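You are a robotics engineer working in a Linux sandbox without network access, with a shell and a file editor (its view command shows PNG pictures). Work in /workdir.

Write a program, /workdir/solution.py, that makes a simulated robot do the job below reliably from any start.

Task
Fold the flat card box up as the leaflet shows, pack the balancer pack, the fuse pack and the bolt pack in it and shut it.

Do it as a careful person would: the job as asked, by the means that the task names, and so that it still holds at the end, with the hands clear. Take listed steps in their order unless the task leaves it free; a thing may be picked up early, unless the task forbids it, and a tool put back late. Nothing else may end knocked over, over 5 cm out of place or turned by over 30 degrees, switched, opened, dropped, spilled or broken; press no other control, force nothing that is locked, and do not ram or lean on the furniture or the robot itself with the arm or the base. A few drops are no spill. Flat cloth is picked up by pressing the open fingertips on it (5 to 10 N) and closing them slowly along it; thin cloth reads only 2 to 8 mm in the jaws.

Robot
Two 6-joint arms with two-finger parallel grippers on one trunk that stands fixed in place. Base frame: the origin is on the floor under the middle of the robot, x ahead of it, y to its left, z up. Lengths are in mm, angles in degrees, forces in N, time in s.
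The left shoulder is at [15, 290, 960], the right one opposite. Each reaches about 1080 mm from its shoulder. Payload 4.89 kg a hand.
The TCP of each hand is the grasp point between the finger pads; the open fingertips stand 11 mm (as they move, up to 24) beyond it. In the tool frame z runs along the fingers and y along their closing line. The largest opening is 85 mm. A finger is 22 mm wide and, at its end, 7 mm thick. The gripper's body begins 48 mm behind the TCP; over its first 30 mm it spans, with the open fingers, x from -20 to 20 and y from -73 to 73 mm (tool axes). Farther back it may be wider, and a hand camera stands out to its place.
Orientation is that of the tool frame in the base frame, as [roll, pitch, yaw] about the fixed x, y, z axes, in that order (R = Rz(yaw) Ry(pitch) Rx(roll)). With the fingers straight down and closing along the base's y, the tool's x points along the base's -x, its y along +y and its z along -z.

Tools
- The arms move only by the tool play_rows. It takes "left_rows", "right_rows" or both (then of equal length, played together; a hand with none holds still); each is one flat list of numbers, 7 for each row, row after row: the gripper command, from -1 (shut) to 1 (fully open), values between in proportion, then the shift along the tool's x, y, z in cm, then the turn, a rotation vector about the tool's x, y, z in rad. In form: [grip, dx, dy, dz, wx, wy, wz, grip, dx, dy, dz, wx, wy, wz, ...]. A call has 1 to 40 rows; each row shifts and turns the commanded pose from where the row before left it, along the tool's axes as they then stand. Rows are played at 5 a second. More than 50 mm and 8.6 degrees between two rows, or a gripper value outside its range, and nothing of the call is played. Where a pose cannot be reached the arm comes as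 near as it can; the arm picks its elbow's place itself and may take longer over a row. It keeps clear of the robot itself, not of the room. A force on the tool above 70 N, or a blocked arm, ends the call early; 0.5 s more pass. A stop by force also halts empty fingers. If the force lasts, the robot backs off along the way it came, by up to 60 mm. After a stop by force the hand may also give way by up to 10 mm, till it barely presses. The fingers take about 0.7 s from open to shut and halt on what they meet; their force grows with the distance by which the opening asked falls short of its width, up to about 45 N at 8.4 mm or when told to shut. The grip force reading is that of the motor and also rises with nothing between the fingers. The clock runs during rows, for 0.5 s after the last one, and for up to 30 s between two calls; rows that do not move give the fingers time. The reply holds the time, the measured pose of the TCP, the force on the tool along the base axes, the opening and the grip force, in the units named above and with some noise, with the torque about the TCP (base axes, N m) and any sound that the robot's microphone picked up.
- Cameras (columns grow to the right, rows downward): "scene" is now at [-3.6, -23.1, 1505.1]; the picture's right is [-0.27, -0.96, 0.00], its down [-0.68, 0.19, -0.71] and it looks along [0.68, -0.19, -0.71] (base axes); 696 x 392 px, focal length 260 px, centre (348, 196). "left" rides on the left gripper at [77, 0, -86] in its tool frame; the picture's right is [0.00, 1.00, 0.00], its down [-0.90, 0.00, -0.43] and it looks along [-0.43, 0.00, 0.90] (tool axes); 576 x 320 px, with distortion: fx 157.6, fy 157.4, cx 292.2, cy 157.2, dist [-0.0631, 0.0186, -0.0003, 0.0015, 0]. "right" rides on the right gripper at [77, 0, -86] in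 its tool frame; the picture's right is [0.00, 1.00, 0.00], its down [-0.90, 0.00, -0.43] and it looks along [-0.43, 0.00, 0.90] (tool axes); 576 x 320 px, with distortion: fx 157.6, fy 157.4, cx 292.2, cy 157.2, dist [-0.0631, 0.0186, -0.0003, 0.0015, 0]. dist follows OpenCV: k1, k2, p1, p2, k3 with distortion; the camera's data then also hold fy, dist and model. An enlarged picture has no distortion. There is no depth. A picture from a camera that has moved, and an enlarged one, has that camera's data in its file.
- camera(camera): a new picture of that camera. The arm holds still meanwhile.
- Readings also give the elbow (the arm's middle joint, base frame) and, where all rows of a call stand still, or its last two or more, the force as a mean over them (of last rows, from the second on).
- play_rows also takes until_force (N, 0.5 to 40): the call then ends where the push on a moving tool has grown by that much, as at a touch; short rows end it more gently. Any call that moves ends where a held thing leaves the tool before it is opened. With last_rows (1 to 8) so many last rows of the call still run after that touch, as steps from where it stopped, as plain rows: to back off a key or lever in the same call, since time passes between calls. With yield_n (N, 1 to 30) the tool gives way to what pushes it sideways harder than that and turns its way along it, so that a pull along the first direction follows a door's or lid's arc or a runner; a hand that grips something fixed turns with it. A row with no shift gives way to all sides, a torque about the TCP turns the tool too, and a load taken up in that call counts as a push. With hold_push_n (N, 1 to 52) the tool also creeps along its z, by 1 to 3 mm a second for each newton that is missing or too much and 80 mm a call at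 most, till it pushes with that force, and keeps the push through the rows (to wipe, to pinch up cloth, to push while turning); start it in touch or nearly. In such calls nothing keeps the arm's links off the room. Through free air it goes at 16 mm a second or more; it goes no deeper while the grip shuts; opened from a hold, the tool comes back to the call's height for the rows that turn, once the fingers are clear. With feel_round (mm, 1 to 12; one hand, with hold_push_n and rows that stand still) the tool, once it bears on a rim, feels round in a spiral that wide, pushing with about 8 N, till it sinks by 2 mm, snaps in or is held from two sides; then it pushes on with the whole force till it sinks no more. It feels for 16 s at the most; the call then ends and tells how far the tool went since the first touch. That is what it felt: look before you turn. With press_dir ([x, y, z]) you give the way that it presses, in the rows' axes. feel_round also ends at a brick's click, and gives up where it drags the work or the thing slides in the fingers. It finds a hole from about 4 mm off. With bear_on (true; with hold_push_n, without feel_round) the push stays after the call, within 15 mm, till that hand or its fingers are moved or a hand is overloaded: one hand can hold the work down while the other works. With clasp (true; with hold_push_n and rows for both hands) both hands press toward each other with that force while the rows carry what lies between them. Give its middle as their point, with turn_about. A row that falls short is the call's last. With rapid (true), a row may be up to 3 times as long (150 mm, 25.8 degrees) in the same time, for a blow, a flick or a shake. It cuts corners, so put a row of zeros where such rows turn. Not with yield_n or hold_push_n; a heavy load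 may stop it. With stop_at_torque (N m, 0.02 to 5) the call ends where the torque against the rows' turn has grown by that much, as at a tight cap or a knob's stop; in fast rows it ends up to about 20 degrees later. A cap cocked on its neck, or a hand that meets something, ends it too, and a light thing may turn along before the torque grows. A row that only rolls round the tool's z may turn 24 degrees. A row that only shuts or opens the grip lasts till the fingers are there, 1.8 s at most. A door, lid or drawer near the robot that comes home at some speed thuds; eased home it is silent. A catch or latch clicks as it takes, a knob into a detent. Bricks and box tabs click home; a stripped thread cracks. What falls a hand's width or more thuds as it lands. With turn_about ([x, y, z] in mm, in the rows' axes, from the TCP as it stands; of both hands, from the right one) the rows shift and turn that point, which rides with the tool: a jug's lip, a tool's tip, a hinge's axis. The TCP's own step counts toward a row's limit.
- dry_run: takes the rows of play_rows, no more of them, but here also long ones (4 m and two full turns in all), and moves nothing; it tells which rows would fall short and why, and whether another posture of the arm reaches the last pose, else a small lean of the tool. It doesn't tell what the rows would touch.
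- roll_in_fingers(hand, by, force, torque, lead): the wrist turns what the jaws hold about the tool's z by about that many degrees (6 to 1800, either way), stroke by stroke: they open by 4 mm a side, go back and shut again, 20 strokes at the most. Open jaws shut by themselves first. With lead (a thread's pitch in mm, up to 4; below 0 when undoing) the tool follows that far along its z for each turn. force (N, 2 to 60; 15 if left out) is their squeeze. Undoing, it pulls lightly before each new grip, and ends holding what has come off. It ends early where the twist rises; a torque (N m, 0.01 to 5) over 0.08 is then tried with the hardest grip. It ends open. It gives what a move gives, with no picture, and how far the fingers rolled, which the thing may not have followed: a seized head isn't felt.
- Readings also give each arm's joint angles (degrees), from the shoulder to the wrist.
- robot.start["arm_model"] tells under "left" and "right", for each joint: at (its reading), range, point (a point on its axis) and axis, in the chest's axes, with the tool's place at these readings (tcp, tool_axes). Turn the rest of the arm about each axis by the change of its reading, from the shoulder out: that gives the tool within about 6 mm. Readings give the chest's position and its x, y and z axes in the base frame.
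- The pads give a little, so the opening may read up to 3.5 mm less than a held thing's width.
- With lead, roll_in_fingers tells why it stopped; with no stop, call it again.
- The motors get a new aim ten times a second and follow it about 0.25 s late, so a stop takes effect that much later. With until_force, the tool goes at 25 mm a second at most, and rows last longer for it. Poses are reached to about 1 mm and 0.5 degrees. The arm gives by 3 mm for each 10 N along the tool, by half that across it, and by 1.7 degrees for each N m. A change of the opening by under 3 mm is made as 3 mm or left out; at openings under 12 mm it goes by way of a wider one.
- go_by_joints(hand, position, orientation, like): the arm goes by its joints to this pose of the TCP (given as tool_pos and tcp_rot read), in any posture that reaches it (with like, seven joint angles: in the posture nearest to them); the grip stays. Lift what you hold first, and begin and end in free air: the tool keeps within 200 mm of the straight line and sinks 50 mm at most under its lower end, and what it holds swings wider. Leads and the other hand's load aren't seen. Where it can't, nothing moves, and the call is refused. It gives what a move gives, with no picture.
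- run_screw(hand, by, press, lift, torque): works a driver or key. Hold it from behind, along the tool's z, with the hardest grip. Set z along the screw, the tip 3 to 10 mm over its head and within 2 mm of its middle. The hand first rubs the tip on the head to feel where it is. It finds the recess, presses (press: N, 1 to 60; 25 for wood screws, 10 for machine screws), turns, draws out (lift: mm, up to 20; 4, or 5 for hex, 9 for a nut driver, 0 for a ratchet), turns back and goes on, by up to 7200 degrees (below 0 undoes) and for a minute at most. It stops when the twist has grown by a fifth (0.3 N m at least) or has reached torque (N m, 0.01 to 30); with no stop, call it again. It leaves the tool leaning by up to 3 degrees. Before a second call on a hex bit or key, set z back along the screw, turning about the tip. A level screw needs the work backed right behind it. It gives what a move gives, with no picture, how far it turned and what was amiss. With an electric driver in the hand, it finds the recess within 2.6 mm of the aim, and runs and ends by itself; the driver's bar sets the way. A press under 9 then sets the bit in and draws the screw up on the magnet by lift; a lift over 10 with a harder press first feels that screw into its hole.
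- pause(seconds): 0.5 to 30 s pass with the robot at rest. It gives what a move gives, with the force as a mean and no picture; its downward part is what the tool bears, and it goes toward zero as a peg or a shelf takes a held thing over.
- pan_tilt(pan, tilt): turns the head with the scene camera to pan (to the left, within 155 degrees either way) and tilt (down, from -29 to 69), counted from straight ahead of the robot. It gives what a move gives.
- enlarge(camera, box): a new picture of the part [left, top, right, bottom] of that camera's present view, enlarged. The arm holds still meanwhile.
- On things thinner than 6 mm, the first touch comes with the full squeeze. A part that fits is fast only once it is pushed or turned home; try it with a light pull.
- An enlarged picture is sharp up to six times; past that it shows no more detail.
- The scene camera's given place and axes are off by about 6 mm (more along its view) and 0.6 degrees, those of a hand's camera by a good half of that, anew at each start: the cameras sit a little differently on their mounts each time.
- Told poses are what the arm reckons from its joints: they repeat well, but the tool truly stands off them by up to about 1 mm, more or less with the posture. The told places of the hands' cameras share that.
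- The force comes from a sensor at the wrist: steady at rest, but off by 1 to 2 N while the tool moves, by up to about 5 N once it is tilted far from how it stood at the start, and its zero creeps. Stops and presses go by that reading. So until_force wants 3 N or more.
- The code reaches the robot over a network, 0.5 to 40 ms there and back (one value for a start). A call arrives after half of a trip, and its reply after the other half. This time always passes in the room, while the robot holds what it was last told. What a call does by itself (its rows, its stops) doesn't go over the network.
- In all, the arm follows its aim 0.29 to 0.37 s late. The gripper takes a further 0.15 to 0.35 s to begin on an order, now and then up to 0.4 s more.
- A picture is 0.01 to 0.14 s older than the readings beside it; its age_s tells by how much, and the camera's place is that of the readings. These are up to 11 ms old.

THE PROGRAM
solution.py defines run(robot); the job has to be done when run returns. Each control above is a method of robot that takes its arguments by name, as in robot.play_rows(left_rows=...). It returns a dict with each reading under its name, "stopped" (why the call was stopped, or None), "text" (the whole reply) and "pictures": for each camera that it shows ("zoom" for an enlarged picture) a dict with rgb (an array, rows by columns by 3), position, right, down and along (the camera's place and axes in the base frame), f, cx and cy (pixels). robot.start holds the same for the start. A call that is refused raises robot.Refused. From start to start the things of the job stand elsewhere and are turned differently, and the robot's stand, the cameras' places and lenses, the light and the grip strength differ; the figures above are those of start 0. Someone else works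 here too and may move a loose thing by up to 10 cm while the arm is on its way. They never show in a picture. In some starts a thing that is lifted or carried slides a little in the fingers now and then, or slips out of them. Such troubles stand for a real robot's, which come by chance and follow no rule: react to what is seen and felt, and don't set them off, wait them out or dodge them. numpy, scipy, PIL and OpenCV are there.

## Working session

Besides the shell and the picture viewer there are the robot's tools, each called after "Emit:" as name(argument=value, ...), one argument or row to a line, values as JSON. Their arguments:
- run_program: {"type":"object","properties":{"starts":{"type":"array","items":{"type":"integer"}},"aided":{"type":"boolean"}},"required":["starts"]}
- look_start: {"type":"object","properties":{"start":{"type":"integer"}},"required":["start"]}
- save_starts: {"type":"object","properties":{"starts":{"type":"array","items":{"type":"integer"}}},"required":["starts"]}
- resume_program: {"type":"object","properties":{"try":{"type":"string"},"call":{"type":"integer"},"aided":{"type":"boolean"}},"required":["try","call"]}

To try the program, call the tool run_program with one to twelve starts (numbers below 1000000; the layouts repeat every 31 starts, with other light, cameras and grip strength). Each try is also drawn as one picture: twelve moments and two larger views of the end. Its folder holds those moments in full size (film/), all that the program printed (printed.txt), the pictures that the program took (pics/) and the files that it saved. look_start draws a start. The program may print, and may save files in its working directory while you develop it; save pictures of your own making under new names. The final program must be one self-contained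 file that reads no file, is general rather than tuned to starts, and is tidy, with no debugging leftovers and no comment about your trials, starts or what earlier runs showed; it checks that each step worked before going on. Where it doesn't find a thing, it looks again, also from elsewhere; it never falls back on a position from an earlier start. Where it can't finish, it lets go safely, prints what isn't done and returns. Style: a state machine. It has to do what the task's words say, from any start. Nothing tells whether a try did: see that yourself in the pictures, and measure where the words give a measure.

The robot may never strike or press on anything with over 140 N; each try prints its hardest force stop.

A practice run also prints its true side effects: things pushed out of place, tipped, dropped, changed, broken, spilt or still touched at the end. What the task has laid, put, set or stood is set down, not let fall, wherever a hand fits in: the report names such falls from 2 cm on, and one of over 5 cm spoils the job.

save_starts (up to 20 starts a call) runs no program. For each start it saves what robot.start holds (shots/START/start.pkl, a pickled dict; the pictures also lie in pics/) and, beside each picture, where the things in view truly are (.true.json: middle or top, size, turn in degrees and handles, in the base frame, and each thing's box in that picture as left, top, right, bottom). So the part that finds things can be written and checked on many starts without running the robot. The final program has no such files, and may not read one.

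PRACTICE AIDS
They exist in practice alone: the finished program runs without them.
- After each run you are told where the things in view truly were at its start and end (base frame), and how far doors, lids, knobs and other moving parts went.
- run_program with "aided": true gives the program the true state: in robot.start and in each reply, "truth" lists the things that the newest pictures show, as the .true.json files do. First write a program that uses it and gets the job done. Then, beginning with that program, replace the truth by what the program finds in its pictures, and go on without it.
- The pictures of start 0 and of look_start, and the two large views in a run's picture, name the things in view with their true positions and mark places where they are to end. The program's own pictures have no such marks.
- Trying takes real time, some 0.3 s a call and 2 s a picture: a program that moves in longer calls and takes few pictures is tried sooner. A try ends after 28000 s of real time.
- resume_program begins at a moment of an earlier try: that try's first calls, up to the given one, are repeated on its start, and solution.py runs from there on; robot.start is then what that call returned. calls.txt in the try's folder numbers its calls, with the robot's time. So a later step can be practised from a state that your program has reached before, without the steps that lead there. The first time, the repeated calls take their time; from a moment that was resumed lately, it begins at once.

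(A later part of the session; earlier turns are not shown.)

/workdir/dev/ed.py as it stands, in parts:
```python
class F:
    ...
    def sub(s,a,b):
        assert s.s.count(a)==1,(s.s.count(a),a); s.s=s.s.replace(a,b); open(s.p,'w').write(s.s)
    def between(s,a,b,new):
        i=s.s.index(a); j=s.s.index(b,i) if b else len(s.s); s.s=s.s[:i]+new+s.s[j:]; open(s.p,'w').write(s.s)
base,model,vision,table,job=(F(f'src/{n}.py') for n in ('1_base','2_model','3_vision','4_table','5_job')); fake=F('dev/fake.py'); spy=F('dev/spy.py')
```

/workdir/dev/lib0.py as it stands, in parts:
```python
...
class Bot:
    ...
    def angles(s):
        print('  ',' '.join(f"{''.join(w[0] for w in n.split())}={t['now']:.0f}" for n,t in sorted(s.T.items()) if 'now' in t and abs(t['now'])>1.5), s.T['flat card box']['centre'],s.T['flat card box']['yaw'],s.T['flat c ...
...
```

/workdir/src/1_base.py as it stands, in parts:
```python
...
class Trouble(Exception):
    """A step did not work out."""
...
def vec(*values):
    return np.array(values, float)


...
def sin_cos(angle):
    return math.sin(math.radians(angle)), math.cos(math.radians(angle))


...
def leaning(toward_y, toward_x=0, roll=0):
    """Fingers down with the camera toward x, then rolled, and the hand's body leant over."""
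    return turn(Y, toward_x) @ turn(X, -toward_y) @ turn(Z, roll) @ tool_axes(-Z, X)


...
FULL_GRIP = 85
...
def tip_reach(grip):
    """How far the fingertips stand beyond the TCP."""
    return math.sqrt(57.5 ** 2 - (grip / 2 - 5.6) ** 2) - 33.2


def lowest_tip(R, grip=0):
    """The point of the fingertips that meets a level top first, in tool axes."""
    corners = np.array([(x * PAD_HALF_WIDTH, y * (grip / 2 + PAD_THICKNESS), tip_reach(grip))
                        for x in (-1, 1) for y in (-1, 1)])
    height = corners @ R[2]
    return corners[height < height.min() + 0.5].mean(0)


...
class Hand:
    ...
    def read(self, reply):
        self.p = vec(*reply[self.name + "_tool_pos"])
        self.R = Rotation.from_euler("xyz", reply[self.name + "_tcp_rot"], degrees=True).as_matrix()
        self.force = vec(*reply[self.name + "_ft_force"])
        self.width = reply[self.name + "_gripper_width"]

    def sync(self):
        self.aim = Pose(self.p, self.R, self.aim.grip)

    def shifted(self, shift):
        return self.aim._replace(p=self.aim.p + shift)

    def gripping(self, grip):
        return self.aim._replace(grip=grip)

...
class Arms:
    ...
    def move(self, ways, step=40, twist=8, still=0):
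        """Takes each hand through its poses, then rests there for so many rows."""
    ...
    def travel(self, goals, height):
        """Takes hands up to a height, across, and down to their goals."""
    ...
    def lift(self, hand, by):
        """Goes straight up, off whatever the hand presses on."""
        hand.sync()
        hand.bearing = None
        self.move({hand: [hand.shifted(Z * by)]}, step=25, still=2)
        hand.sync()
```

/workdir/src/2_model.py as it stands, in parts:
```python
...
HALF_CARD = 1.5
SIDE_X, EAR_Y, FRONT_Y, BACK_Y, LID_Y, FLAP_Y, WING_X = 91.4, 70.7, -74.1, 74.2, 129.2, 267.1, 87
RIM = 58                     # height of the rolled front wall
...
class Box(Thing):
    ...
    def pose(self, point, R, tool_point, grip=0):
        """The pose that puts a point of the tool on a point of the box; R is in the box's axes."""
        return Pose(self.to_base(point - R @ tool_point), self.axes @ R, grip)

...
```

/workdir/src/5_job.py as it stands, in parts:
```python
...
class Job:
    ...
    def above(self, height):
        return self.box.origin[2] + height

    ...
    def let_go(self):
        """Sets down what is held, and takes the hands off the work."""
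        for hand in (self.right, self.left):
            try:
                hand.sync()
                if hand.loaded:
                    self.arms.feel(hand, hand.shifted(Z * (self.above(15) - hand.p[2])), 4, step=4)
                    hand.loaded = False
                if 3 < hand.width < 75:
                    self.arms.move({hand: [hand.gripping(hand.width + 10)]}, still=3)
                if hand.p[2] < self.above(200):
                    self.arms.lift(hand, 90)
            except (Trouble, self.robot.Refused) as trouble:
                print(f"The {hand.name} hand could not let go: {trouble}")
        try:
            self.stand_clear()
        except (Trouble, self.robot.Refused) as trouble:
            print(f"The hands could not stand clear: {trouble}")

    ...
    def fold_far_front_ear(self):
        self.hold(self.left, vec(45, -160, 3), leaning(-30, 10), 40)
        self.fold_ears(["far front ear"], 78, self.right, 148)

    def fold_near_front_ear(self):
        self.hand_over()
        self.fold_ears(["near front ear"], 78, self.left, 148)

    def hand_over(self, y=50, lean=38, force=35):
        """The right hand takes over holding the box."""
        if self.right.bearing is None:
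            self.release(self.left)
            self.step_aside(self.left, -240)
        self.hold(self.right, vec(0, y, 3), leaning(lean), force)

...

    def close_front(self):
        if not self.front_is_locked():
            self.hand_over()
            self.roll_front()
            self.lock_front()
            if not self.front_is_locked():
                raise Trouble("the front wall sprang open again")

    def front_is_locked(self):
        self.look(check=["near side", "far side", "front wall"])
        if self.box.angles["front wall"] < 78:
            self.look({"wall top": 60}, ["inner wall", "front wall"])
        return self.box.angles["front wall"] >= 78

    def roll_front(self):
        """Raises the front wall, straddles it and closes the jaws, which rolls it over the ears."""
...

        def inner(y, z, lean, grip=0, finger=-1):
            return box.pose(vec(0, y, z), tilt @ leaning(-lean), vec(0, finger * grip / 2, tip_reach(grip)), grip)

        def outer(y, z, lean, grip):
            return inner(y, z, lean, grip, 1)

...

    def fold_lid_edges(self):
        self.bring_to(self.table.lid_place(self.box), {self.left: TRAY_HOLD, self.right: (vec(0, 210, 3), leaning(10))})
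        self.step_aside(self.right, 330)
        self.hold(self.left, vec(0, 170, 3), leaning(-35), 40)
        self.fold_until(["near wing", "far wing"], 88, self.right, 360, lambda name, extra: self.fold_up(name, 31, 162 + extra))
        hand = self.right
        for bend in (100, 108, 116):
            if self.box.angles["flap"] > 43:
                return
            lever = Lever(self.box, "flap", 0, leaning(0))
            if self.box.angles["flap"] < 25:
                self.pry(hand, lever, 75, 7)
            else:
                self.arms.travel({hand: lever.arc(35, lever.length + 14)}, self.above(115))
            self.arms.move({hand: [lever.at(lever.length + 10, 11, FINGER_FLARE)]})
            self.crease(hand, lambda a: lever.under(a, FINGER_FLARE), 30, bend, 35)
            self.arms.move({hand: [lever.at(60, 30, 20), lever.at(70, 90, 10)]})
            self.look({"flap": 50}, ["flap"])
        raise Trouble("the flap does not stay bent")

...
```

```bash
cd /workdir && cat dev/spy.py && cat res.py && cat dev/x1.py && cat build.sh fk.sh && cat dev/ed.py && ls runs/043_start9 && sed -n 120,190p runs/043_start9/moves.txt | cut -c1-260
```

```text
# ======== development wrapper (not part of the final program)
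import pickle, inspect, traceback, time as _time
np.set_printoptions(precision=1, suppress=True, linewidth=200)
RESUME = None
TRUE_NAME = {n: 'flat card box ' + n.replace('near', 'right').replace('far', 'left').replace('wing', 'lid wing').replace('flap', 'lid flap') for n in NAMES}
SHORT = {n: ''.join(w[0] for w in n.split()) if ' ' in n else n for n in NAMES}
SHORT['far wing'] = 'fW'; SHORT['near wing'] = 'nW'
class Spy:
    def __init__(s, robot):
        s.r = robot; s.start = robot.start; s.Refused = robot.Refused; s.n = 0; s.t = 0; s.T = {}; s.f = open('log.txt', 'w'); s.g = open('moves.txt', 'w'); s.data = []
        if RESUME:
            s.start = dict(robot.start); s.start['pictures'] = {c: robot.camera(camera=c)['pictures'][c] for c in ('scene', 'left', 'right')}; s.n = RESUME['call'] + 3
    def say(s, *a): print(f'{s.n}', *a, file=s.f, flush=True)
    def where(s):
        f = inspect.currentframe(); out = []
        while f:
            if (f.f_code.co_name in vars(Job) or f.f_code.co_name in ('feel', 'travel', 'bear', 'lift')) and f.f_code.co_name != 'run': out.append(f.f_code.co_name)
            f = f.f_back
        return '/'.join(out[2::-1])
    def __getattr__(s, name):
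        def call(**k):
            r = getattr(s.r, name)(**k); s.n += 1; s.t = r.get('time_s') or s.t
            if r.get('pictures'): s.T = {t['name']: t for t in r.get('truth') or []}; s.pic = list(r['pictures'].values())[0]
            if name == 'play_rows':
                print(s.n, s.where(), *[f"{h[0].upper()}{'*' if k.get(h + '_rows') else ''} {np.round(r[h + '_tool_pos']).astype(int)} w{r[h + '_gripper_width']:.1f} F{np.round(r[h + '_ft_force']).astype(int)}" for h in ('left', 'right')],
                      r.get('heard') or '', (r['stopped'] or '')[:110], file=s.g, flush=True)
                if r.get('heard'): s.say('   heard', r['heard'], s.where())
                if r['stopped'] and 'until_force' not in k: s.say('   STOP', r['stopped'][:150], s.where())
            return r
        return call
def spy_on(job, S):
    def wrap_method(name, report, before=None):
        f = getattr(job, name)
        def g(*a, **k):
            if before: before(*a, **k)
            try: r = f(*a, **k)
            except Trouble as e:
                S.say('  ', name, 'FAILED', e); report(None, *a, **k); raise
            report(r, *a, **k); return r
        setattr(job, name, g)
    def pose_error():
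        b = job.box; t = S.T.get('flat card box')
        return f'{b.origin[:2]} {b.yaw:.1f}' + (f" err {b.origin[:2] - t['centre'][:2]} {wrap(b.yaw - t['yaw']):.1f}" + (f" TILT {t['tilt']}" if t['tilt'] else '') if t else '')
    before = {}
    def looked(r, expected=None, check=(), **k):
        names = list(dict.fromkeys([*(expected or {}), *check])); b = job.box
        true = {n: S.T[TRUE_NAME[n]]['now'] for n in NAMES if TRUE_NAME[n] in S.T}
        names += [n for n in true if n not in names and abs(true[n] - b.angles[n]) > 6]
        S.say('  look', pose_error(), f's{Edges(View(job.scene, S.pic), b, 5).support():.2f}', *[f"{SHORT[n]} {b.angles[n]:.0f}" + (f"({true[n]:.0f})" if n in true else '') for n in names])
        S.data.append(dict(kind='look', call=S.n, pic=S.pic, error=job.scene.error.copy(), warmth=job.scene.table_warmth, before=before['box'], after=dump(b), expected=expected, check=check, true=true, T=S.T))
    dump = lambda b: (b.origin.copy(), b.yaw, dict(b.angles))
    wrap_method('look', looked, lambda *a, **k: before.update(box=dump(job.box)))
    def show(p):
        t = p and S.T.get(p.name + ' pack')
        return p and f'{p.name} {p.origin} {p.yaw:.0f} {p.size if p.size != PACK_SIZES[p.name] else ""}' + (f" err {p.origin + Z * p.size[2] / 2 - t['centre']} {wrap(p.yaw - t['yaw'], 180):.0f}" if t else '')
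    def spotted(r, hand, pack, reach):
        S.say('  spot', hand.name, show(r) or ('NONE, guess ' + show(pack)))
        S.data.append(dict(kind='spot', call=S.n, pic=S.pic, error=job.eyes[hand].error.copy(), warmth=job.eyes[hand].table_warmth, guess=(pack.name, pack.origin, pack.yaw, pack.size), reach=reach, T=S.T, hand=(hand.p, hand.R, hand.width)))
    wrap_method('spot', spotted)
    wrap_method('look_into_box', lambda r: S.say('  inside', r and [show(p) for p in r.values()]))
    wrap_method('carry', lambda *a: 0, lambda p, g, q: S.say('  carry', show(p), g.hand.name, g[1:], '->', q.origin, round(q.yaw)))
    wrap_method('slide', lambda *a, **k: 0, lambda g, *a, **k: S.say('  slide ->', g.origin[:2], round(g.yaw, 1)))
    def snapshot(state):
        return dict(kind='state', state=state, call=S.n, box=dump(job.box), packs={k: (p.origin, p.yaw, p.size) for k, p in job.packs.items()},
                    cams={c.name: (c.error.copy(), c.table_warmth) for c in (job.scene, *job.eyes.values())},
                    table=job.table and {**vars(job.table), 'grid': vars(job.table.grid)}, corners=getattr(job, 'table_corners', None),
                    hands={h.name: (h.bearing, h.aim.grip) for h in job.arms.hands})
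    for state, f in list(job.states.items()):
        def g(state=state, f=f):
            S.say(f'== {state}  t={S.t:.0f}'); S.data.append(snapshot(state))
            try: f()
            except Exception as e:
                S.say('  TROUBLE', e, '@', S.where()); raise
            if 'camera' in state or 'find' in state:
                S.say('  box', pose_error(), f'z {job.box.origin[2]:.1f} E {job.table.front - 200 * job.table.slope:.1f} slope {np.degrees(job.table.slope):.1f} L {job.table.left_end:.0f}')
        job.states[state] = g
def restore(job, d):
    job.box = Box(*d['box']); job.packs = {k: Pack(k, *v) for k, v in d['packs'].items()}; job.table_corners = d['corners']
    for c in (job.scene, *job.eyes.values()): c.error, c.table_warmth = d['cams'][c.name]
    job.table = Table.__new__(Table); vars(job.table).update(d['table']); job.table.grid = Grid.__new__(Grid); vars(job.table.grid).update(d['table']['grid'])
    for h in job.arms.hands: h.bearing = d['hands'][h.name][0]; h.aim = h.gripping(d['hands'][h.name][1])
    names = list(job.states); job.states = {k: job.states[k] for k in names[names.index(d['state']):][:d.get('count', 99)]}
def run(robot):
    S = Spy(robot); job = Job(S); spy_on(job, S); t0 = _time.process_time()
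    if RESUME: restore(job, RESUME)
    try: job.run()
    except Exception: S.say(traceback.format_exc(-3)); print('CRASH')
    S.say(f'== end t={S.t:.0f} cpu={_time.process_time() - t0:.0f}')
    pickle.dump(S.data, open('data.pkl', 'wb'))
# res.py RUN CALL [count] [extra.py]: builds solution.py that resumes RUN's job at the state that began at CALL (or the last one before it)
import sys,glob,pickle,base64,zlib,subprocess
d=sorted(glob.glob(f'/workdir/runs/{sys.argv[1]}*'))[-1]; call=int(sys.argv[2])
D=pickle.load(open(d+'/data.pkl','rb')); st=dict([x for x in D if x['kind']=='state' and x['call']<=call][-1])
if st['call']!=call:
    st['box']=([st['box']]+[x['after'] for x in D if x['kind']=='look' and st['call']<x['call']<=call])[-1]; st['call']=call
if len(sys.argv)>3: st['count']=int(sys.argv[3])
open('/tmp/resume.py','w').write('import zlib,base64\nRESUME=pickle.loads(zlib.decompress(base64.b64decode(%r)))\n'%base64.b64encode(zlib.compress(pickle.dumps(st))).decode())
subprocess.run(['/workdir/build.sh','dev/spy.py','/tmp/resume.py',*sys.argv[4:]]); print(d,st['state'],call)
def run(robot):
    S=Spy(robot); job=Job(S); restore(job,RESUME); A=job.arms; h=job.right; B=job.box
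    def snap(tag=''):
        job.scene.look_at(B.to_base([(60,60,40)]),70); print(tag,[S.T[TRUE_NAME[n]]['now'] for n in ('near side','near back ear') if TRUE_NAME[n] in S.T],h.force,B.to_own(h.p))
    snap(); p0=B.to_own(h.p)
    for x,y in ((55,45),(49,60),(48,75),(50,88),(54,100)):
        A.move({h:[h.aim._replace(p=B.to_base((x,y,p0[2])))]},still=1); snap()
    A.lift(h,70); snap()
#!/bin/bash
# build.sh [extra dev files...]
cd /workdir; cat src/1_base.py src/2_model.py src/3_vision.py src/4_table.py src/5_job.py "$@" > solution.py; python3 -m py_compile solution.py && wc -l solution.py
#!/bin/bash
# fk.sh "a b c" "d e f": fake runs in two processes
cd /workdir; export OMP_NUM_THREADS=1 OPENBLAS_NUM_THREADS=1
timeout 560 python3 -u dev/fake.py $1 > /tmp/a.txt 2>&1 & timeout 560 python3 -u dev/fake.py $2 > /tmp/b.txt 2>&1; wait
cat /tmp/a.txt /tmp/b.txt | grep -v '^Not done\|^The box is' | awk '/^===/ || !seen[$0]++' | cut -c1-${3:-420}
class F:
    def __init__(s,p): s.p='/workdir/'+p; s.s=open(s.p).read()
    def sub(s,a,b):
        assert s.s.count(a)==1,(s.s.count(a),a); s.s=s.s.replace(a,b); open(s.p,'w').write(s.s)
    def between(s,a,b,new):
        i=s.s.index(a); j=s.s.index(b,i) if b else len(s.s); s.s=s.s[:i]+new+s.s[j:]; open(s.p,'w').write(s.s)
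base,model,vision,table,job=(F(f'src/{n}.py') for n in ('1_base','2_model','3_vision','4_table','5_job')); fake=F('dev/fake.py'); spy=F('dev/spy.py')
calls.txt
data.pkl
film
film.png
log.txt
moves.txt
pics
printed.txt
solution.py
150 close_front/lock_front L* [ 680 -208  778] w42.3 F[0 0 2] R* [ 750 -226  798] w0.0 F[ 1 -2 -1]  
151 close_front/lock_front L* [ 679 -192  853] w33.6 F[0 0 0] R* [ 750 -226  799] w0.0 F[ 1 -3  0]  stopped in row 4 (left hand): the held thing left the tool; the commanded pose is now the measured one
152 close_front/lock_front L* [678 -58 877] w33.6 F[-1  0  0] R* [ 750 -226  801] w0.0 F[ 2 -3  0]  
153 close_front/lock_front L [678 -59 877] w33.6 F[0 0 0] R* [ 751 -387  878] w0.0 F[ 2 -2 -1]  
158 let_go/lift L [678 -58 877] w33.6 F[0 0 0] R* [ 751 -386  969] w0.0 F[ 2 -2 -1]  
159 let_go L* [678 -58 877] w43.5 F[0 0 1] R [ 751 -386  969] w0.0 F[ 2 -2 -1]  
160 let_go/lift L* [677 -58 968] w43.5 F[0 0 0] R [ 751 -386  969] w0.0 F[ 2 -2 -1]  
161 let_go/stand_clear/go L* [ 482  301 1001] w43.5 F[0 0 1] R [ 751 -386  969] w0.0 F[ 2 -2 -1]  
162 stand_clear/go/travel L* [ 482  300 1001] w43.5 F[0 0 0] R [ 751 -386  969] w0.0 F[ 2 -2 -1]  
163 let_go/stand_clear/go L [ 482  300 1001] w43.5 F[0 0 1] R* [ 399 -540 1001] w0.0 F[0 0 0]  
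164 stand_clear/go/travel L [ 482  300 1001] w43.5 F[0 0 1] R* [ 399 -540 1001] w0.0 F[0 0 0]  
167 hand_over/step_aside/travel L* [570 -62 881] w0.0 F[ 0 -2  0] R [ 400 -540 1000] w0.0 F[0 0 0]  
168 hand_over/hold/travel L [569 -61 881] w0.0 F[ 0 -2  0] R* [ 722 -323  854] w0.0 F[ 2 -2  0]  
170 close_front/hand_over/hold L [569 -61 881] w0.0 F[ 0 -1  0] R* [ 721 -324  766] w0.0 F[ 2 -2  0]  
171 hand_over/hold/bear L [569 -61 882] w0.0 F[-1 -2  0] R* [ 721 -324  764] w0.0 F[-7  1 34]  
172 close_front/roll_front/travel L* [ 643 -134  804] w45.6 F[ 1 -5  0] R [ 722 -324  764] w0.0 F[-5 -2 34]  
173 close_front/roll_front L* [ 674 -209  818] w45.9 F[ 0  0 -1] R [ 722 -324  764] w0.0 F[-4  0 33]  
174 close_front/roll_front L* [ 678 -219  782] w46.5 F[0 0 2] R [ 722 -324  764] w0.0 F[-3  0 33]  
175 close_front/roll_front L* [ 673 -206  776] w16.8 F[ 1 -3  0] R [ 722 -325  764] w0.0 F[-2  0 33]  
176 close_front/roll_front L* [ 672 -205  776] w13.5 F[ 4 -6  0] R [ 722 -324  764] w0.0 F[-2  1 33]  
177 close_front/lock_front/lift L [ 671 -203  776] w13.5 F[1 0 3] R* [ 721 -323  835] w0.0 F[ 2 -2  0]  
178 close_front/lock_front L [ 671 -203  776] w13.5 F[0 0 4] R* [ 744 -192  827] w0.0 F[ 3 -3 -1]  
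179 close_front/lock_front L* [ 671 -202  776] w13.5 F[ 5 -1 -3] R* [ 745 -195  811] w0.0 F[ 0 -6 25]  
180 close_front/lock_front L* [ 671 -202  776] w13.2 F[ 4  0 -3] R* [ 745 -195  811] w0.0 F[ 1 -6 24]  
181 close_front/lock_front L* [ 671 -202  776] w13.2 F[ 4  0 -3] R* [ 745 -195  811] w0.0 F[ 0 -6 24]  
182 close_front/lock_front L* [ 671 -201  776] w9.6 F[ 1  3 -2] R* [ 745 -195  810] w0.0 F[ 2 -7 20] click, click 
183 close_front/lock_front L* [ 671 -201  776] w9.9 F[0 1 0] R* [ 745 -195  810] w0.0 F[ 2 -6 18]  
184 close_front/lock_front L* [ 670 -201  776] w33.9 F[0 0 1] R* [ 745 -194  809] w0.0 F[ 1 -6 22]  
185 close_front/lock_front L* [613 -63 878] w33.9 F[0 0 1] R* [ 745 -195  809] w0.0 F[ 2 -6 23]  
186 close_front/lock_front L [613 -64 877] w33.9 F[0 0 0] R* [ 804 -341  877] w0.0 F[ 3 -2 -1]  
188 bring_to/slide/travel L* [ 704 -270  781] w0.0 F[ 0 -2  0] R* [ 782 -455  777] w0.0 F[0 0 0]  
189 fold_lid_edges/bring_to/slide L* [ 704 -271  769] w0.0 F[ 1  0 12] R* [ 783 -455  766] w0.0 F[-3  0 13]  
190 fold_lid_edges/bring_to/slide L* [ 670 -164  769] w0.0 F[ 0 -8 13] R* [ 666 -366  766] w0.0 F[ 6 -2 11]  
191 fold_lid_edges/bring_to/slide L* [ 669 -162  846] w0.0 F[ 0 -2 -1] R* [ 662 -365  846] w0.0 F[0 0 0]  
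195 bring_to/slide/travel L* [ 664 -176  779] w0.0 F[ 0 -3  0] R* [ 686 -376  778] w0.0 F[0 0 0]  
196 fold_lid_edges/bring_to/slide L* [ 664 -176  769] w0.0 F[-2  0 12] R* [ 688 -376  766] w0.0 F[-4  0 13]  
197 fold_lid_edges/bring_to/slide L* [ 671 -173  769] w0.0 F[-5 -3 11] R* [ 677 -374  766] w0.0 F[ 7 -2 13]  
198 fold_lid_edges/bring_to/slide L* [ 672 -172  847] w0.0 F[ 1 -2  0] R* [ 673 -372  845] w0.0 F[ 0 -1  0]  
200 bring_to/slide/travel L* [ 668 -175  780] w0.0 F[ 0 -3  0] R* [ 680 -375  778] w0.0 F[ 0 -1  0]  
201 fold_lid_edges/bring_to/slide L* [ 668 -174  769] w0.0 F[-2 -1 12] R* [ 679 -374  766] w0.0 F[-2  0 14]  
202 fold_lid_edges/bring_to/slide L* [ 671 -173  768] w0.0 F[-5 -4 12] R* [ 676 -373  766] w0.0 F[ 6 -4 11]  
203 fold_lid_edges/bring_to/slide L* [ 672 -171  847] w0.0 F[ 0 -3  0] R* [ 672 -372  846] w0.0 F[0 0 0]  
205 fold_lid_edges/step_aside/travel L [ 672 -171  847] w0.0 F[ 1 -2  0] R* [ 638 -495  881] w0.0 F[ 1 -1  0]  
206 fold_lid_edges/hold/travel L* [ 675 -326  854] w0.0 F[ 0 -3 -1] R [ 638 -495  881] w0.0 F[0 0 0]  
208 fold_lid_edges/hold L* [ 675 -327  765] w0.0 F[ 0 -3  0] R [ 638 -495  881] w0.0 F[1 0 0]  
209 fold_lid_edges/hold/bear L* [ 675 -327  764] w0.0 F[-6  1 26] R [ 638 -495  882] w0.0 F[ 1 -1  0]  
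210 fold_until/fold_up/travel L [ 675 -327  764] w0.0 F[-10   4  39] R* [ 513 -404  738] w0.0 F[ 0 -1  0]  
211 fold_until/fold_up/crease L [ 676 -327  764] w0.0 F[-7  2 38] R* [ 599 -402  770] w0.0 F[-2 -1  7]  
212 fold_until/fold_up/crease L [ 676 -327  764] w0.0 F[-8  2 38] R* [ 599 -402  770] w0.0 F[-2 -1  6]  
213 fold_until/fold_up/crease L [ 676 -327  764] w0.0 F[-8  2 38] R* [ 552 -403  785] w0.0 F[ 1 -1  0]  
214 fold_lid_edges/fold_until/fold_up L [ 676 -327  764] w0.0 F[-7  2 38] R* [ 532 -403  850] w0.0 F[ 0  0 -1]  
215 fold_up/pry/travel L [ 676 -327  763] w0.0 F[-8  2 40] R* [ 832 -375  772] w0.0 F[ 1 -1  0]  
216 fold_up/pry/feel L [ 676 -327  763] w0.0 F[-7  2 40] R* [ 832 -375  763] w0.0 F[ 1 -1  0]  stopped in row 8 (right hand): the force on the tool changed by as much as was asked; the commanded pose now l
217 fold_until/fold_up/pry L [ 676 -327  763] w0.0 F[-8  2 40] R* [ 821 -375  765] w0.0 F[21 -2  0]  
218 fold_until/fold_up/pry L [ 676 -327  763] w0.0 F[-7  2 40] R* [ 828 -374  792] w0.0 F[ 1 -1 -1]  
219 fold_until/fold_up/travel L [ 676 -327  763] w0.0 F[-7  2 40] R* [ 836 -394  766] w0.0 F[ 1 -1  0]  
220 fold_until/fold_up/crease L [ 676 -327  763] w0.0 F[-7  2 40] R* [ 743 -397  779] w0.0 F[ 2 -3  2]  
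221 fold_until/fold_up/crease L [ 676 -327  763] w0.0 F[-7  2 39] R* [ 743 -397  779] w0.0 F[ 2 -3  2]  
222 fold_until/fold_up/crease L [ 676 -327  763] w0.0 F[-7  1 40] R* [ 796 -396  795] w0.0 F[ 1 -2  0]  
223 fold_lid_edges/fold_until/fold_up L [ 676 -327  763] w0.0 F[-6  2 39] R* [ 816 -395  860] w0.0 F[ 1 -1  0]  
224 fold_until/step_aside/travel L [ 676 -327  763] w0.0 F[-8  2 40] R* [ 641 -526  881] w0.0 F[1 0 0]  
226 fold_lid_edges/pry/travel L [ 676 -327  763] w0.0 F[-7  2 40] R* [ 681 -495  773] w0.0 F[0 0 0]  
227 fold_lid_edges/pry/feel L [ 676 -327  763] w0.0 F[-7  2 40] R* [ 682 -494  764] w0.0 F[0 0 1]  stopped in row 7 (right hand): the force on the tool changed by as much as was asked; the commanded pose now l
228 fold_lid_edges/pry L [ 676 -327  763] w0.0 F[-7  2 40] R* [ 680 -483  764] w0.0 F[ -1 -13   1]  
229 fold_lid_edges/pry L [ 676 -327  763] w0.0 F[-6  2 40] R* [ 680 -488  800] w0.0 F[0 0 0]  
230 fold_lid_edges L [ 676 -327  763] w0.0 F[-7  1 40] R* [ 681 -506  771] w0.0 F[ 1 -1  0]  
231 fold_lid_edges/crease L [ 676 -327  763] w0.0 F[-7  2 40] R* [ 679 -446  793] w0.0 F[ 0 -3  0]  
232 fold_lid_edges/crease L [ 676 -327  763] w0.0 F[-7  2 40] R* [ 680 -488  772] w0.0 F[1 0 0]  
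233 fold_lid_edges L [ 676 -327  763] w0.0 F[-6  2 39] R* [ 681 -513  854] w0.0 F[ 1  0 -1]  
235 hold/release/lift L* [ 676 -329  839] w0.0 F[ 0 -3 -1] R [ 682 -514  854] w0.0 F[0 0 0]  
236 raise_back_wall/hold/travel L* [ 671 -173  857] w0.0 F[ 0 -3  0] R [ 682 -513  854] w0.0 F[ 0 -1  0]  
```

```bash
cd /workdir && awk '$1>=118 && $1<=153' runs/043_start9/moves.txt | cut -c1-230; echo; awk '$1>=105' runs/043_start9/log.txt | cut -c1-200 | head -90
```

```text
118 hand_over/hold/bear L [636 -37 880] w0.0 F[-1 -2 -1] R* [ 678 -338  764] w0.0 F[-6  1 32]  
119 raise_front_wall/lift_edge/travel L* [ 550 -156  727] w0.0 F[ 1 -3  0] R [ 679 -338  764] w0.0 F[-4  1 35]  
120 raise_front_wall/lift_edge L* [ 579 -157  726] w0.0 F[ 0 -2  0] R [ 679 -338  764] w0.0 F[-4  1 35]  
121 raise_front_wall/lift_edge/crease L* [ 579 -179  795] w0.0 F[ 1 -1  0] R [ 680 -339  764] w0.0 F[-3 -2 34]  
122 raise_front_wall/lift_edge/crease L* [ 579 -150  758] w0.0 F[ 0 -3  0] R [ 680 -339  764] w0.0 F[-2 -2 34]  
123 raise_front_wall/lift_edge L* [ 536 -150  828] w0.0 F[ 0 -3  0] R [ 680 -339  764] w0.0 F[-1 -2 34]  
124 raise_front_wall/step_aside/travel L* [636 -40 880] w0.0 F[ 0 -1 -1] R [ 680 -339  764] w0.0 F[-1 -2 34]  
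128 close_front/roll_front/travel L* [ 678 -127  799] w45.9 F[ 1 -4 -1] R [ 680 -339  764] w0.0 F[-1 -2 33]  
129 close_front/roll_front L* [ 679 -215  820] w46.5 F[ 0 -1  2] R [ 680 -339  764] w0.0 F[ 0 -2 34]  
130 close_front/roll_front L* [ 680 -226  786] w60.9 F[0 2 8] R [ 680 -339  764] w0.0 F[-2 -2 36]  
131 close_front/roll_front L* [ 680 -213  780] w60.3 F[ 1 -3  6] R [ 680 -339  764] w0.0 F[-2 -2 36]  
132 close_front/roll_front L* [ 679 -210  780] w59.7 F[ 2 -3  4] R [ 680 -339  764] w0.0 F[-2 -1 36]  
133 close_front/lock_front/lift L [ 679 -210  779] w59.7 F[-1 -1  5] R* [ 679 -336  835] w0.0 F[ 1 -2  0]  
134 close_front/lock_front L [ 679 -210  779] w59.7 F[-1 -2  5] R* [ 749 -227  826] w0.0 F[ 2 -3  0]  
135 close_front/lock_front L* [ 680 -208  777] w60.0 F[0 0 2] R* [ 750 -226  815] w0.0 F[ 2 -3  1]  stopped in row 5 (left hand): the held thing left the tool; the commanded pose is now the measured one
136 close_front/lock_front L* [ 679 -208  778] w58.8 F[ 1 -1  4] R* [ 750 -227  814] w0.0 F[-7 -4 30]  
137 close_front/lock_front L* [ 679 -208  779] w58.5 F[ 2 -2  5] R* [ 750 -227  814] w0.0 F[-7 -5 29]  
138 close_front/lock_front L* [ 679 -209  779] w58.5 F[ 2 -2  5] R* [ 750 -228  814] w0.0 F[-7 -5 29]  
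139 close_front/lock_front L* [ 679 -209  778] w56.4 F[ 1 -3  5] R* [ 750 -228  812] w0.0 F[-6 -7 26]  
140 close_front/lock_front L* [ 679 -210  780] w54.9 F[ 1 -2  4] R* [ 751 -230  811] w0.0 F[-3 -9 20]  
141 close_front/lock_front L* [ 680 -210  781] w54.3 F[-2  0  4] R* [ 752 -230  810] w0.0 F[ 0 -2  6]  stopped in row 4 (left hand): the held thing left the tool; the commanded pose is now the measured one
142 close_front/lock_front L* [ 679 -208  778] w55.2 F[ 3 -4  5] R* [ 751 -229  808] w0.0 F[-4 -6 34]  
143 close_front/lock_front L* [ 679 -208  778] w54.9 F[ 3 -4  4] R* [ 751 -229  806] w0.0 F[-3 -6 31]  
144 close_front/lock_front L* [ 679 -208  776] w44.1 F[0 1 3] R* [ 750 -226  794] w0.0 F[ 2 -2  0]  
145 close_front/lock_front L* [ 679 -208  777] w43.5 F[0 1 3] R* [ 750 -226  794] w0.0 F[ 2 -2  0]  
146 close_front/lock_front L* [ 679 -208  777] w43.2 F[0 1 4] R* [ 750 -226  794] w0.0 F[ 2 -3  0]  
147 close_front/lock_front L* [ 679 -208  777] w43.2 F[-1  1  4] R* [ 750 -227  788] w0.0 F[ 2 -4  2]  
148 close_front/lock_front L* [ 679 -208  777] w43.2 F[-1  1  4] R* [ 750 -227  788] w0.0 F[ 2 -4  1]  
149 close_front/lock_front L* [ 679 -208  777] w42.9 F[-1  1  5] R* [ 750 -227  788] w0.0 F[ 2 -4  1]  
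150 close_front/lock_front L* [ 680 -208  778] w42.3 F[0 0 2] R* [ 750 -226  798] w0.0 F[ 1 -2 -1]  
151 close_front/lock_front L* [ 679 -192  853] w33.6 F[0 0 0] R* [ 750 -226  799] w0.0 F[ 1 -3  0]  stopped in row 4 (left hand): the held thing left the tool; the commanded pose is now the measured one
152 close_front/lock_front L* [678 -58 877] w33.6 F[-1  0  0] R* [ 750 -226  801] w0.0 F[ 2 -3  0]  
153 close_front/lock_front L [678 -59 877] w33.6 F[0 0 0] R* [ 751 -387  878] w0.0 F[ 2 -2 -1]  

113   look [ 677.7 -277.5] 180.3 err [-1.3 -0.5] 0.3 s0.87 wt 53(56) iw 5(1)
113 == raise the front wall  t=270
116   look [ 677.9 -278.3] 180.3 err [-1.1 -0.3] 0.3 s0.99
125   look [ 679.5 -279.2] 180.4 err [-0.5 -0.2] 0.4 s0.98 fw 45(45)
125 == roll the front wall over and lock it  t=297
126   look [ 679.3 -279.3] 180.5 err [-0.7 -0.3] 0.5 s0.98 ns 77(78) fs 78(78) fw 44(45)
127   look [ 679.4 -279.3] 180.4 err [-0.6 -0.3] 0.4 s0.99 wt 57(55) iw -2(1) fw 45(45)
135    STOP stopped in row 5 (left hand): the held thing left the tool; the commanded pose is now the measured one close_front/lock_front
141    STOP stopped in row 4 (left hand): the held thing left the tool; the commanded pose is now the measured one close_front/lock_front
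151    STOP stopped in row 4 (left hand): the held thing left the tool; the commanded pose is now the measured one close_front/lock_front
156   look [ 698.3 -268.2] 202.5 err [-0.7 -0.2] 0.5 s0.82 ns 83 fs 84(84) fw 47(51) wt 90(57) iw 90(40)
157   look [ 698.3 -268. ] 202.4 err [-0.7 -0. ] 0.4 s0.89 wt 46(57) iw 106(40) fw 51(51)
157   TROUBLE the front wall sprang open again @ 
164 == roll the front wall over and lock it  t=406
165   look [ 698.3 -268.1] 202.5 err [-0.7 -0.1] 0.5 s0.89 ns 83(84) fs 84 fw 51
166   look [ 698.2 -268.3] 202.5 err [-0.8 -0.3] 0.5 s0.98 wt 50 iw 50 fw 51
169   look [ 698.  -268.1] 202.5 err [-1.  -0.1] 0.5 s0.97 wt 50(57) iw 50(40)
182    heard click, click close_front/lock_front
187   look [ 699.5 -264.2] 203.3 err [-0.5 -0.2] 0.3 s0.96 ns 89 fs 90(89) fw 89(90)
187 == fold the lid's wings and flap  t=458
187   slide -> [ 672.3 -164.5] 180.3
194   look [ 662.9 -169.2] 186.5 err [-1.1 -1.2] 0.5 s0.98
194   slide -> [ 672.3 -164.5] 180.3
199   look [ 668.1 -166.9] 183.0 err [-1.9 -0.9] -0.0 s0.99
199   slide -> [ 672.3 -164.5] 180.3
204   look [ 670.5 -164.9] 181.6 err [-1.5 -0.9] 0.6 s0.98
207   look [ 670.5 -165. ] 181.6 err [-1.5 -1. ] 0.6 s0.96
225   look [ 671.4 -165.4] 181.7 err [-1.6 -0.4] 0.7 s0.94 nW 96(98) fW 93(93)
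234   look [ 671.  -164.7] 181.8 err [-2.   0.3] 0.8 s0.94 flap 51(54)
234 == raise the back wall  t=574
237   look [ 670.9 -164.7] 181.7 err [-2.1 -0.7] 0.7 s0.99
247   look [ 673.1 -165.1] 182.0 err [-0.9 -0.1] 0.0 s0.94 bw 40(41) lid 2(0)
247   slide -> [ 716.3 -164.5] 180.3
255   look [ 716.3 -167.8] 180.8 err [-0.7  0.2] 0.8 s0.99 ffe 97(90)
255 == pack the three packs  t=616
256   look [ 716.4 -167.8] 180.9 err [-0.6  0.2] 0.9 s0.99 ffe 97(90)
256   carry balancer [1002.    18.   740.4] 150  err [-2.   2.   0.4] 3 left (0, 34, 24) -> [ 716.4 -168.8  743.4] 91
261   spot left balancer [1001.    15.   740.4] 148  err [-3.  -1.   0.4] 2
266   spot left NONE, guess balancer [ 716.4 -168.8  816.8] 91  err [-0.6  3.2 -1.2] 1
271   spot left balancer [ 715.4 -170.8  743.4] 93  err [-1.6  1.2  0.4] 3
272   look [ 716.4 -167.8] 180.9 err [-0.6  0.2] 0.9 s0.99 ffe 98(90)
272   carry bolt [783.   67.  740.4] 138  err [-3.   1.   0.9] 2 left (1, 0, 24) -> [ 664.4 -169.6  743.4] 271
275   spot left bolt [785.   65.  740.4] 138  err [-1.  -1.   0.9] 2
280   spot left NONE, guess bolt [ 664.4 -169.6  822. ] 271  err [1.4 0.4 0.5] 1
285   spot left NONE, guess bolt [ 664.4 -169.6  743.4] 271  err [1.4 0.4 0.9] 1
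289   look [ 716.5 -167.9] 180.9 err [-0.5  0.1] 0.9 s0.99
289   carry fuse [977.  -85.  740.4] 176  err [2.  2.  0.9] 3 right (0, 25, 24) -> [703.1 -40.5 740.4] 176
292   spot right fuse [975.  -86.  740.4] 173  err [0.  1.  0.9] 0
297   spot right NONE, guess fuse [703.1 -40.5 815.2] 176  err [ 0.1 -0.5  0.7] 0
302   spot right fuse [702.1 -40.5 740.4] -3  err [-1.9 -0.5  0.9] 1
305    look FAILED the box is not to be seen in the shape that it should have
305   look [ 716.5 -167.9] 180.9 err [-0.5  0.1] -0.1 s0.55 ffe 97(90)
305   TROUBLE the box is not to be seen in the shape that it should have @ 
310 == pack the three packs  t=722
311   look [ 716.5 -168.2] 180.9 err [-0.5 -0.2] -0.1 s0.99
311   carry fuse [702.1 -40.5 740.4] -3  err [-1.9 -0.5  0.9] 1 left (3, 0, 24) -> [ 664.5 -170.   743.4] 271
314   spot left fuse [703.1 -39.5 740.4] 174  err [-0.9  0.5  0.9] -2
319   spot left fuse [ 662.5 -169.   821.1] 96  err [-1.5  1.   0.6] 3
324   spot left fuse [ 674.5 -176.   743.4] 88  err [  8.5  -5.  -16.1] 2
325   look [ 716.4 -168.3] 180.9 err [-0.6 -0.3] -0.1 s0.98 ffe 98(90)
325   TROUBLE no hand gets at the bolt pack @ 
330 == pack the three packs  t=754
331   look [ 716.5 -168.2] 180.9 err [-0.5 -0.2] -0.1 s0.99
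331   TROUBLE no hand gets at the bolt pack @ 
333 == pack the three packs  t=759
334   look [ 716.4 -168.3] 180.9 err [-0.6 -0.3] -0.1 s0.99
334   TROUBLE no hand gets at the bolt pack @ 
335 == end t=761 cpu=23
```

```bash
cd /workdir
python3 - <<'E'
exec(open('dev/ed.py').read())
job.between('''        self.arms.move({hand: [inner(-35, 66, 20, 46)''','''        self.box.angles.update(dict.fromkeys(("front wall"''','''        self.arms.move({hand: [inner(-35, 66, 20, 46), inner(-33, 55, 20, 46), inner(-33, 44, 12, 46)]}, step=4, twist=3)
        for grip, z in ((40, 35), (31, 26), (22, 19), (14, 13), (4, 12)):
            self.arms.move({hand: [outer(-76, z + rise, 0, grip) for rise in (8, 8, 4, 0)]}, step=4, twist=4, still=2)
            if hand.width > grip + 11:
                raise Trouble("the front wall does not roll over")
''')
E
python3 res.py 043 125 1
```

```text
1666 solution.py
/workdir/runs/043_start9 roll the front wall over and lock it 125
```

Emit:
resume_program(
  try="043_start9",
  call=125,
  aided=true,
)

```text
start 9: the program ran to its end; ended at 351 s after 33 calls; force stops 0; side effects: spares box on the floor; picture: runs/044_start9/film.png
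truly, at the start (base frame, mm): flat card box middle [741.0, -273.0, 741.0], turned -177.0 degrees; balancer pack middle [1004.0, 16.0, 749.0], turned 147.0 degrees; flat card box inside top [741.0, -275.0, 743.0], turned -177.0 degrees; fuse pack middle [975.0, -87.0, 748.0], turned -7.0 degrees; bolt pack middle [786.0, 66.0, 748.0], turned -43.0 degrees; flat card box right lid wing middle [646.0, -481.0, 741.0], turned to 0.0 degrees (shut 90.0, open 0.0); flat card box right back ear middle [628.0, -380.0, 741.0], turned to 0.0 degrees (shut 90.0, open 0.0); flat card box lid middle [753.0, -471.0, 741.0], turned to -0.0 degrees (shut 90.0, open 0.0); flat card box back wall middle [747.0, -375.0, 741.0], turned to -0.0 degrees (shut 90.0, open 0.0); flat card box lid flap middle [759.0, -563.0, 741.0], turned to 0.0 degrees (shut 90.0, open 0.0); flat card box right side middle [622.0, -280.0, 741.0], turned to -0.0 degrees (shut 90.0, open 0.0); flat card box left lid wing middle [861.0, -468.0, 741.0], turned to 0.0 degrees (shut 90.0, open 0.0); flat card box left back ear middle [866.0, -366.0, 741.0], turned to 0.0 degrees (shut 90.0, open 0.0); flat card box left side middle [860.0, -266.0, 741.0], turned to -0.0 degrees (shut 90.0, open 0.0); flat card box right front ear middle [616.0, -181.0, 741.0], turned to -0.0 degrees (shut 90.0, open 0.0); flat card box front wall middle [735.0, -172.0, 741.0], turned to -0.0 degrees (shut 90.0, open 0.0)
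truly, at the end (base frame, mm): flat card box middle [627.0, 609.0, 2.0], turned 162.0 degrees; balancer pack middle [1004.0, 16.0, 749.0], turned 147.0 degrees; flat card box inside top [627.0, 608.0, 3.0], turned 162.0 degrees; fuse pack middle [975.0, -87.0, 748.0], turned -7.0 degrees; bolt pack middle [786.0, 66.0, 748.0], turned -43.0 degrees; folded red t-shirt middle [840.0, 253.0, 771.0], turned -89.0 degrees; folded red t-shirt middle [844.0, 246.0, 750.0], turned -91.0 degrees
truly, parts that move: flat card box right lid wing turns from 90 (shut) to 0 (open) degrees: 0 at the start, 0 to 0.1 on the way, 0.1 at the end; flat card box right back ear turns from 90 (shut) to 0 (open) degrees: 0 at the start, -17.9 to 160.6 on the way, 93.3 at the end; flat card box lid turns from 90 (shut) to 0 (open) degrees: -0 at the start, -0.1 to 0.6 on the way, -0.1 at the end; flat card box back wall turns from 90 (shut) to 0 (open) degrees: -0 at the start, -1.1 to 0.8 on the way, -1.1 at the end; flat card box lid flap turns from 90 (shut) to 0 (open) degrees: 0 at the start, 0 to 0.1 on the way, 0.1 at the end; flat card box right side turns from 90 (shut) to 0 (open) degrees: -0 at the start, -0 to 142.8 on the way, 88.9 at the end; flat card box left lid wing turns from 90 (shut) to 0 (open) degrees: 0 at the start, 0 to 0 on the way, 0 at the end; flat card box left back ear turns from 90 (shut) to 0 (open) degrees: 0 at the start, -20.2 to 164.6 on the way, 95.6 at the end
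Could not roll the front wall over and lock it: the front wall does not roll over
Could not roll the front wall over and lock it: the box is not to be seen in the shape that it should have
Could not roll the front wall over and lock it: the box is not to be seen in the shape that it should have
Could not roll the front wall over and lock it: the box is not to be seen in the shape that it should have
Not done: roll the front wall over and lock it
```

```bash
cd /workdir; cut -c1-200 runs/044_start9/moves.txt; cut -c1-200 runs/044_start9/log.txt | head
```

```text
131 close_front/roll_front/travel L* [ 678 -127  799] w45.9 F[ 0 -5 -1] R [ 680 -339  764] w0.0 F[-1 -2 34]  
132 close_front/roll_front L* [ 680 -215  820] w45.9 F[0 0 1] R [ 680 -339  764] w0.0 F[-1 -2 33]  
133 close_front/roll_front L* [ 680 -221  808] w48.3 F[-1 -2 13] R [ 680 -339  764] w0.0 F[ 0  1 36]  
134 close_front/roll_front L* [ 680 -226  813] w45.3 F[-5 -1 25] R [ 680 -339  764] w0.0 F[ 0  0 35]  
135 close_front/roll_front L* [ 680 -224  813] w39.6 F[-5 -4 38] R [ 680 -339  764] w0.0 F[ 1  0 34]  
136 close_front/roll_front L* [ 680 -214  782] w23.1 F[-1  1 -2] R [ 680 -339  764] w0.0 F[-1  0 37]  stopped in row 7 (left hand): the held thing left the tool; the commanded pose is now the measured
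137 close_front/roll_front L* [ 679 -214  783] w23.1 F[ 1  0 -2] R [ 680 -339  764] w0.0 F[-1  1 36]  
138 close_front/roll_front L* [ 679 -212  783] w19.5 F[ 0 -4  7] R [ 680 -339  764] w0.0 F[ 0  0 36]  
139 close_front/roll_front L* [ 678 -210  784] w15.9 F[ -2 -10  10] R [ 680 -339  764] w0.0 F[ 0  2 36]  
140 let_go/lift L [ 680 -208  784] w15.6 F[-2 -3 12] R* [ 678 -337  841] w0.0 F[ 1 -2 -1]  
141 let_go L* [ 680 -208  784] w26.1 F[0 0 1] R [ 679 -337  841] w0.0 F[ 1 -2 -1]  
142 let_go/lift L* [ 679 -206  866] w26.4 F[ 0  0 -1] R [ 679 -337  841] w0.0 F[ 1 -2 -1]  
143 let_go/stand_clear/go L* [ 478  298 1001] w27.3 F[ 0  0 -1] R [ 679 -337  841] w0.0 F[ 1 -2  0]  
144 stand_clear/go/travel L* [ 478  299 1001] w27.3 F[0 0 0] R [ 679 -337  841] w0.0 F[ 2 -2 -1]  
145 let_go/stand_clear/go L [ 478  299 1002] w27.3 F[0 0 0] R* [ 400 -540 1000] w0.0 F[0 0 0]  
146 stand_clear/go/travel L [ 478  299 1001] w27.3 F[0 0 0] R* [ 400 -541 1000] w0.0 F[0 0 0]  
150 let_go L* [ 478  299 1002] w38.1 F[0 0 0] R [ 400 -541 1000] w0.0 F[0 0 0] thud, thud 
154 let_go L* [ 478  299 1001] w48.0 F[0 0 1] R [ 400 -541 1000] w0.0 F[0 0 0]  
158 let_go L* [ 478  299 1001] w57.9 F[ 0 -1  0] R [ 400 -541 1000] w0.0 F[0 0 0]  
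128 == roll the front wall over and lock it  t=0
129   look [ 679.3 -279.2] 180.4 err [-0.7 -0.2] 0.4 s0.98 ns 77(78) fs 78(78) fw 44(45)
130   look [ 679.5 -279.2] 180.4 err [-0.5 -0.2] 0.4 s0.99 wt 54(55) iw 3(1) fw 45(45)
136    STOP stopped in row 7 (left hand): the held thing left the tool; the commanded pose is now the measured one close_front/roll_front
139   TROUBLE the front wall does not roll over @ 
146 == roll the front wall over and lock it  t=339
149    look FAILED the box is not to be seen in the shape that it should have
149   look [ 679.5 -279.2] 180.4 err [ 198.5 -543.2] 0.4 TILT 36 s0.10 ns 77(89) fs 78(89) fw 45(87) wt 54(73) iw 3(74)
149   TROUBLE the box is not to be seen in the shape that it should have @ 
150    heard thud, thud let_go
```

```bash
cd /workdir && grep -E "fe [0-9]" runs/043_start9/log.txt | head -4 | cut -c1-160
python3 - <<'E'
exec(open('dev/ed.py').read())
job.between('''    def close_front(self):''','''    def front_is_locked''','''    def close_front(self):
        if not self.front_is_locked():
            self.hand_over()
            try:
                self.roll_front()
                self.lock_front()
            except Trouble:
                self.leave_front(FULL_GRIP)
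                raise
            self.leave_front(34)
            if not self.front_is_locked():
                raise Trouble("the front wall sprang open again")

''')
job.between('''        def inner(y, z, lean, grip=0, finger=-1):''','''    def fold_lid_edges''','''        def outer_tip(y, z, lean, grip):
            return box.pose(vec(0, y, z), tilt @ leaning(-lean), vec(0, grip / 2, tip_reach(grip)), grip)

        def raising(angle):
            s, c = sin_cos(angle)
            return outer_tip(FRONT_Y - 48 * c, HALF_CARD + 48 * s, max(105 - angle, 20), 46)

        way = [raising(angle) for angle in np.linspace(box.angles["front wall"] - 10, 93, 10)]
        self.arms.travel({hand: way[0]._replace(p=way[0].p - box.axes @ Y * 25)}, self.above(115))
        self.arms.move({hand: way}, step=10, still=2)
        self.arms.move({hand: [outer_tip(-72, 40, 20, 46), outer_tip(-72.5, 35, 10, 46)]}, step=4, twist=3)
        for grip, z in ((40, 35), (31, 27), (22, 20), (14, 15), (4, 12)):
            self.arms.move({hand: [hand.gripping(grip)] * 2 + [outer_tip(-75.5 + z / 12, z, 0, grip)]}, step=3, twist=4, still=2)
            if hand.width > grip + 11:
                raise Trouble("the front wall does not roll over")

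    def lock_front(self):
        """Presses on the rolled wall, while the left jaws keep it together, until its tabs click home."""
        left, right, R = self.left, self.right, leaning(60)
        left.sync()
        straddle, clicks = left.aim, self.arms.clicks

        def pressing(y, z):
            return self.box.pose(vec(-71, y, z), R, lowest_tip(R))

        self.arms.lift(right, 85)
        self.arms.move({left: [straddle._replace(grip=9.5)], right: [pressing(10, 85), pressing(-70, RIM + 10)]}, step=25, still=1)
        right.sync()
        for depth, grips in ((13, [9.5]), (20, [9.5]), (4, [2, 10]), (20, [10]), (26, [4, 10.5])):
            self.arms.move({left: [left.aim], right: [pressing(-70, RIM - depth)]}, step=3, still=2)
            for grip in grips:
                self.arms.move({left: [straddle._replace(grip=grip)], right: [pressing(-70, RIM - depth)]}, still=5)
            if self.arms.clicks >= clicks + 2:
                break
        self.box.angles.update(dict.fromkeys(("front wall", "wall top", "inner wall", "near side", "far side",
                                              "near front ear", "far front ear"), 90.0))

    def leave_front(self, grip):
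        """The jaws come off the wall while the right hand still holds the box down."""
        left, right = self.left, self.right
        holding = {right: [right.aim]} if right.bearing is None else {}
        self.arms.move({left: [left.gripping(grip)], **holding}, still=5)
        self.arms.move({left: [left.shifted(Z * 75), left.shifted(self.box.axes @ vec(0, -150, 100))], **holding}, step=25)
        if holding:
            self.arms.move({right: [right.shifted(Z * 45), right.shifted(self.box.axes @ vec(0, 160, 80))]}, step=20)

''')
job.sub('''        for hand in (self.right, self.left):
            try:
                hand.sync()''','''        for hand in sorted(self.arms.hands, key=lambda hand: hand.bearing is not None):
            try:
                hand.sync()''')
job.sub('''"""Sets down what is held, and takes the hands off the work."""''','''"""Sets down what is held, and takes the hands off the work, the one that holds the box last."""''')
job.sub('''["far front ear"], 78, self.right, 148)''','''["far front ear"], 77, self.right, 141)''')
job.sub('''["near front ear"], 78, self.left, 148)''','''["near front ear"], 77, self.left, 141)''')
E
python3 res.py 043 125 1
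```

```text
64   look [ 675.1 -277.7] 181.1 err [-0.9 -1.7] 0.1 s0.92 ns 82(83) fs 83(83) ffe 0(-7)
76   look [ 675.1 -277.4] 179.9 err [ 0.1 -1.4] -0.1 s0.97 fbe 98(96) nbe 95(94) ffe 0(-7)
79   look [ 674.8 -277.1] 180.1 err [-1.2 -1.1] 0.1 s0.98 ffe 0(-7)
88   look [ 674.7 -277.2] 180.2 err [-1.3 -1.2] 0.2 s0.98 ffe 86(87)
1674 solution.py
/workdir/runs/043_start9 roll the front wall over and lock it 125
```

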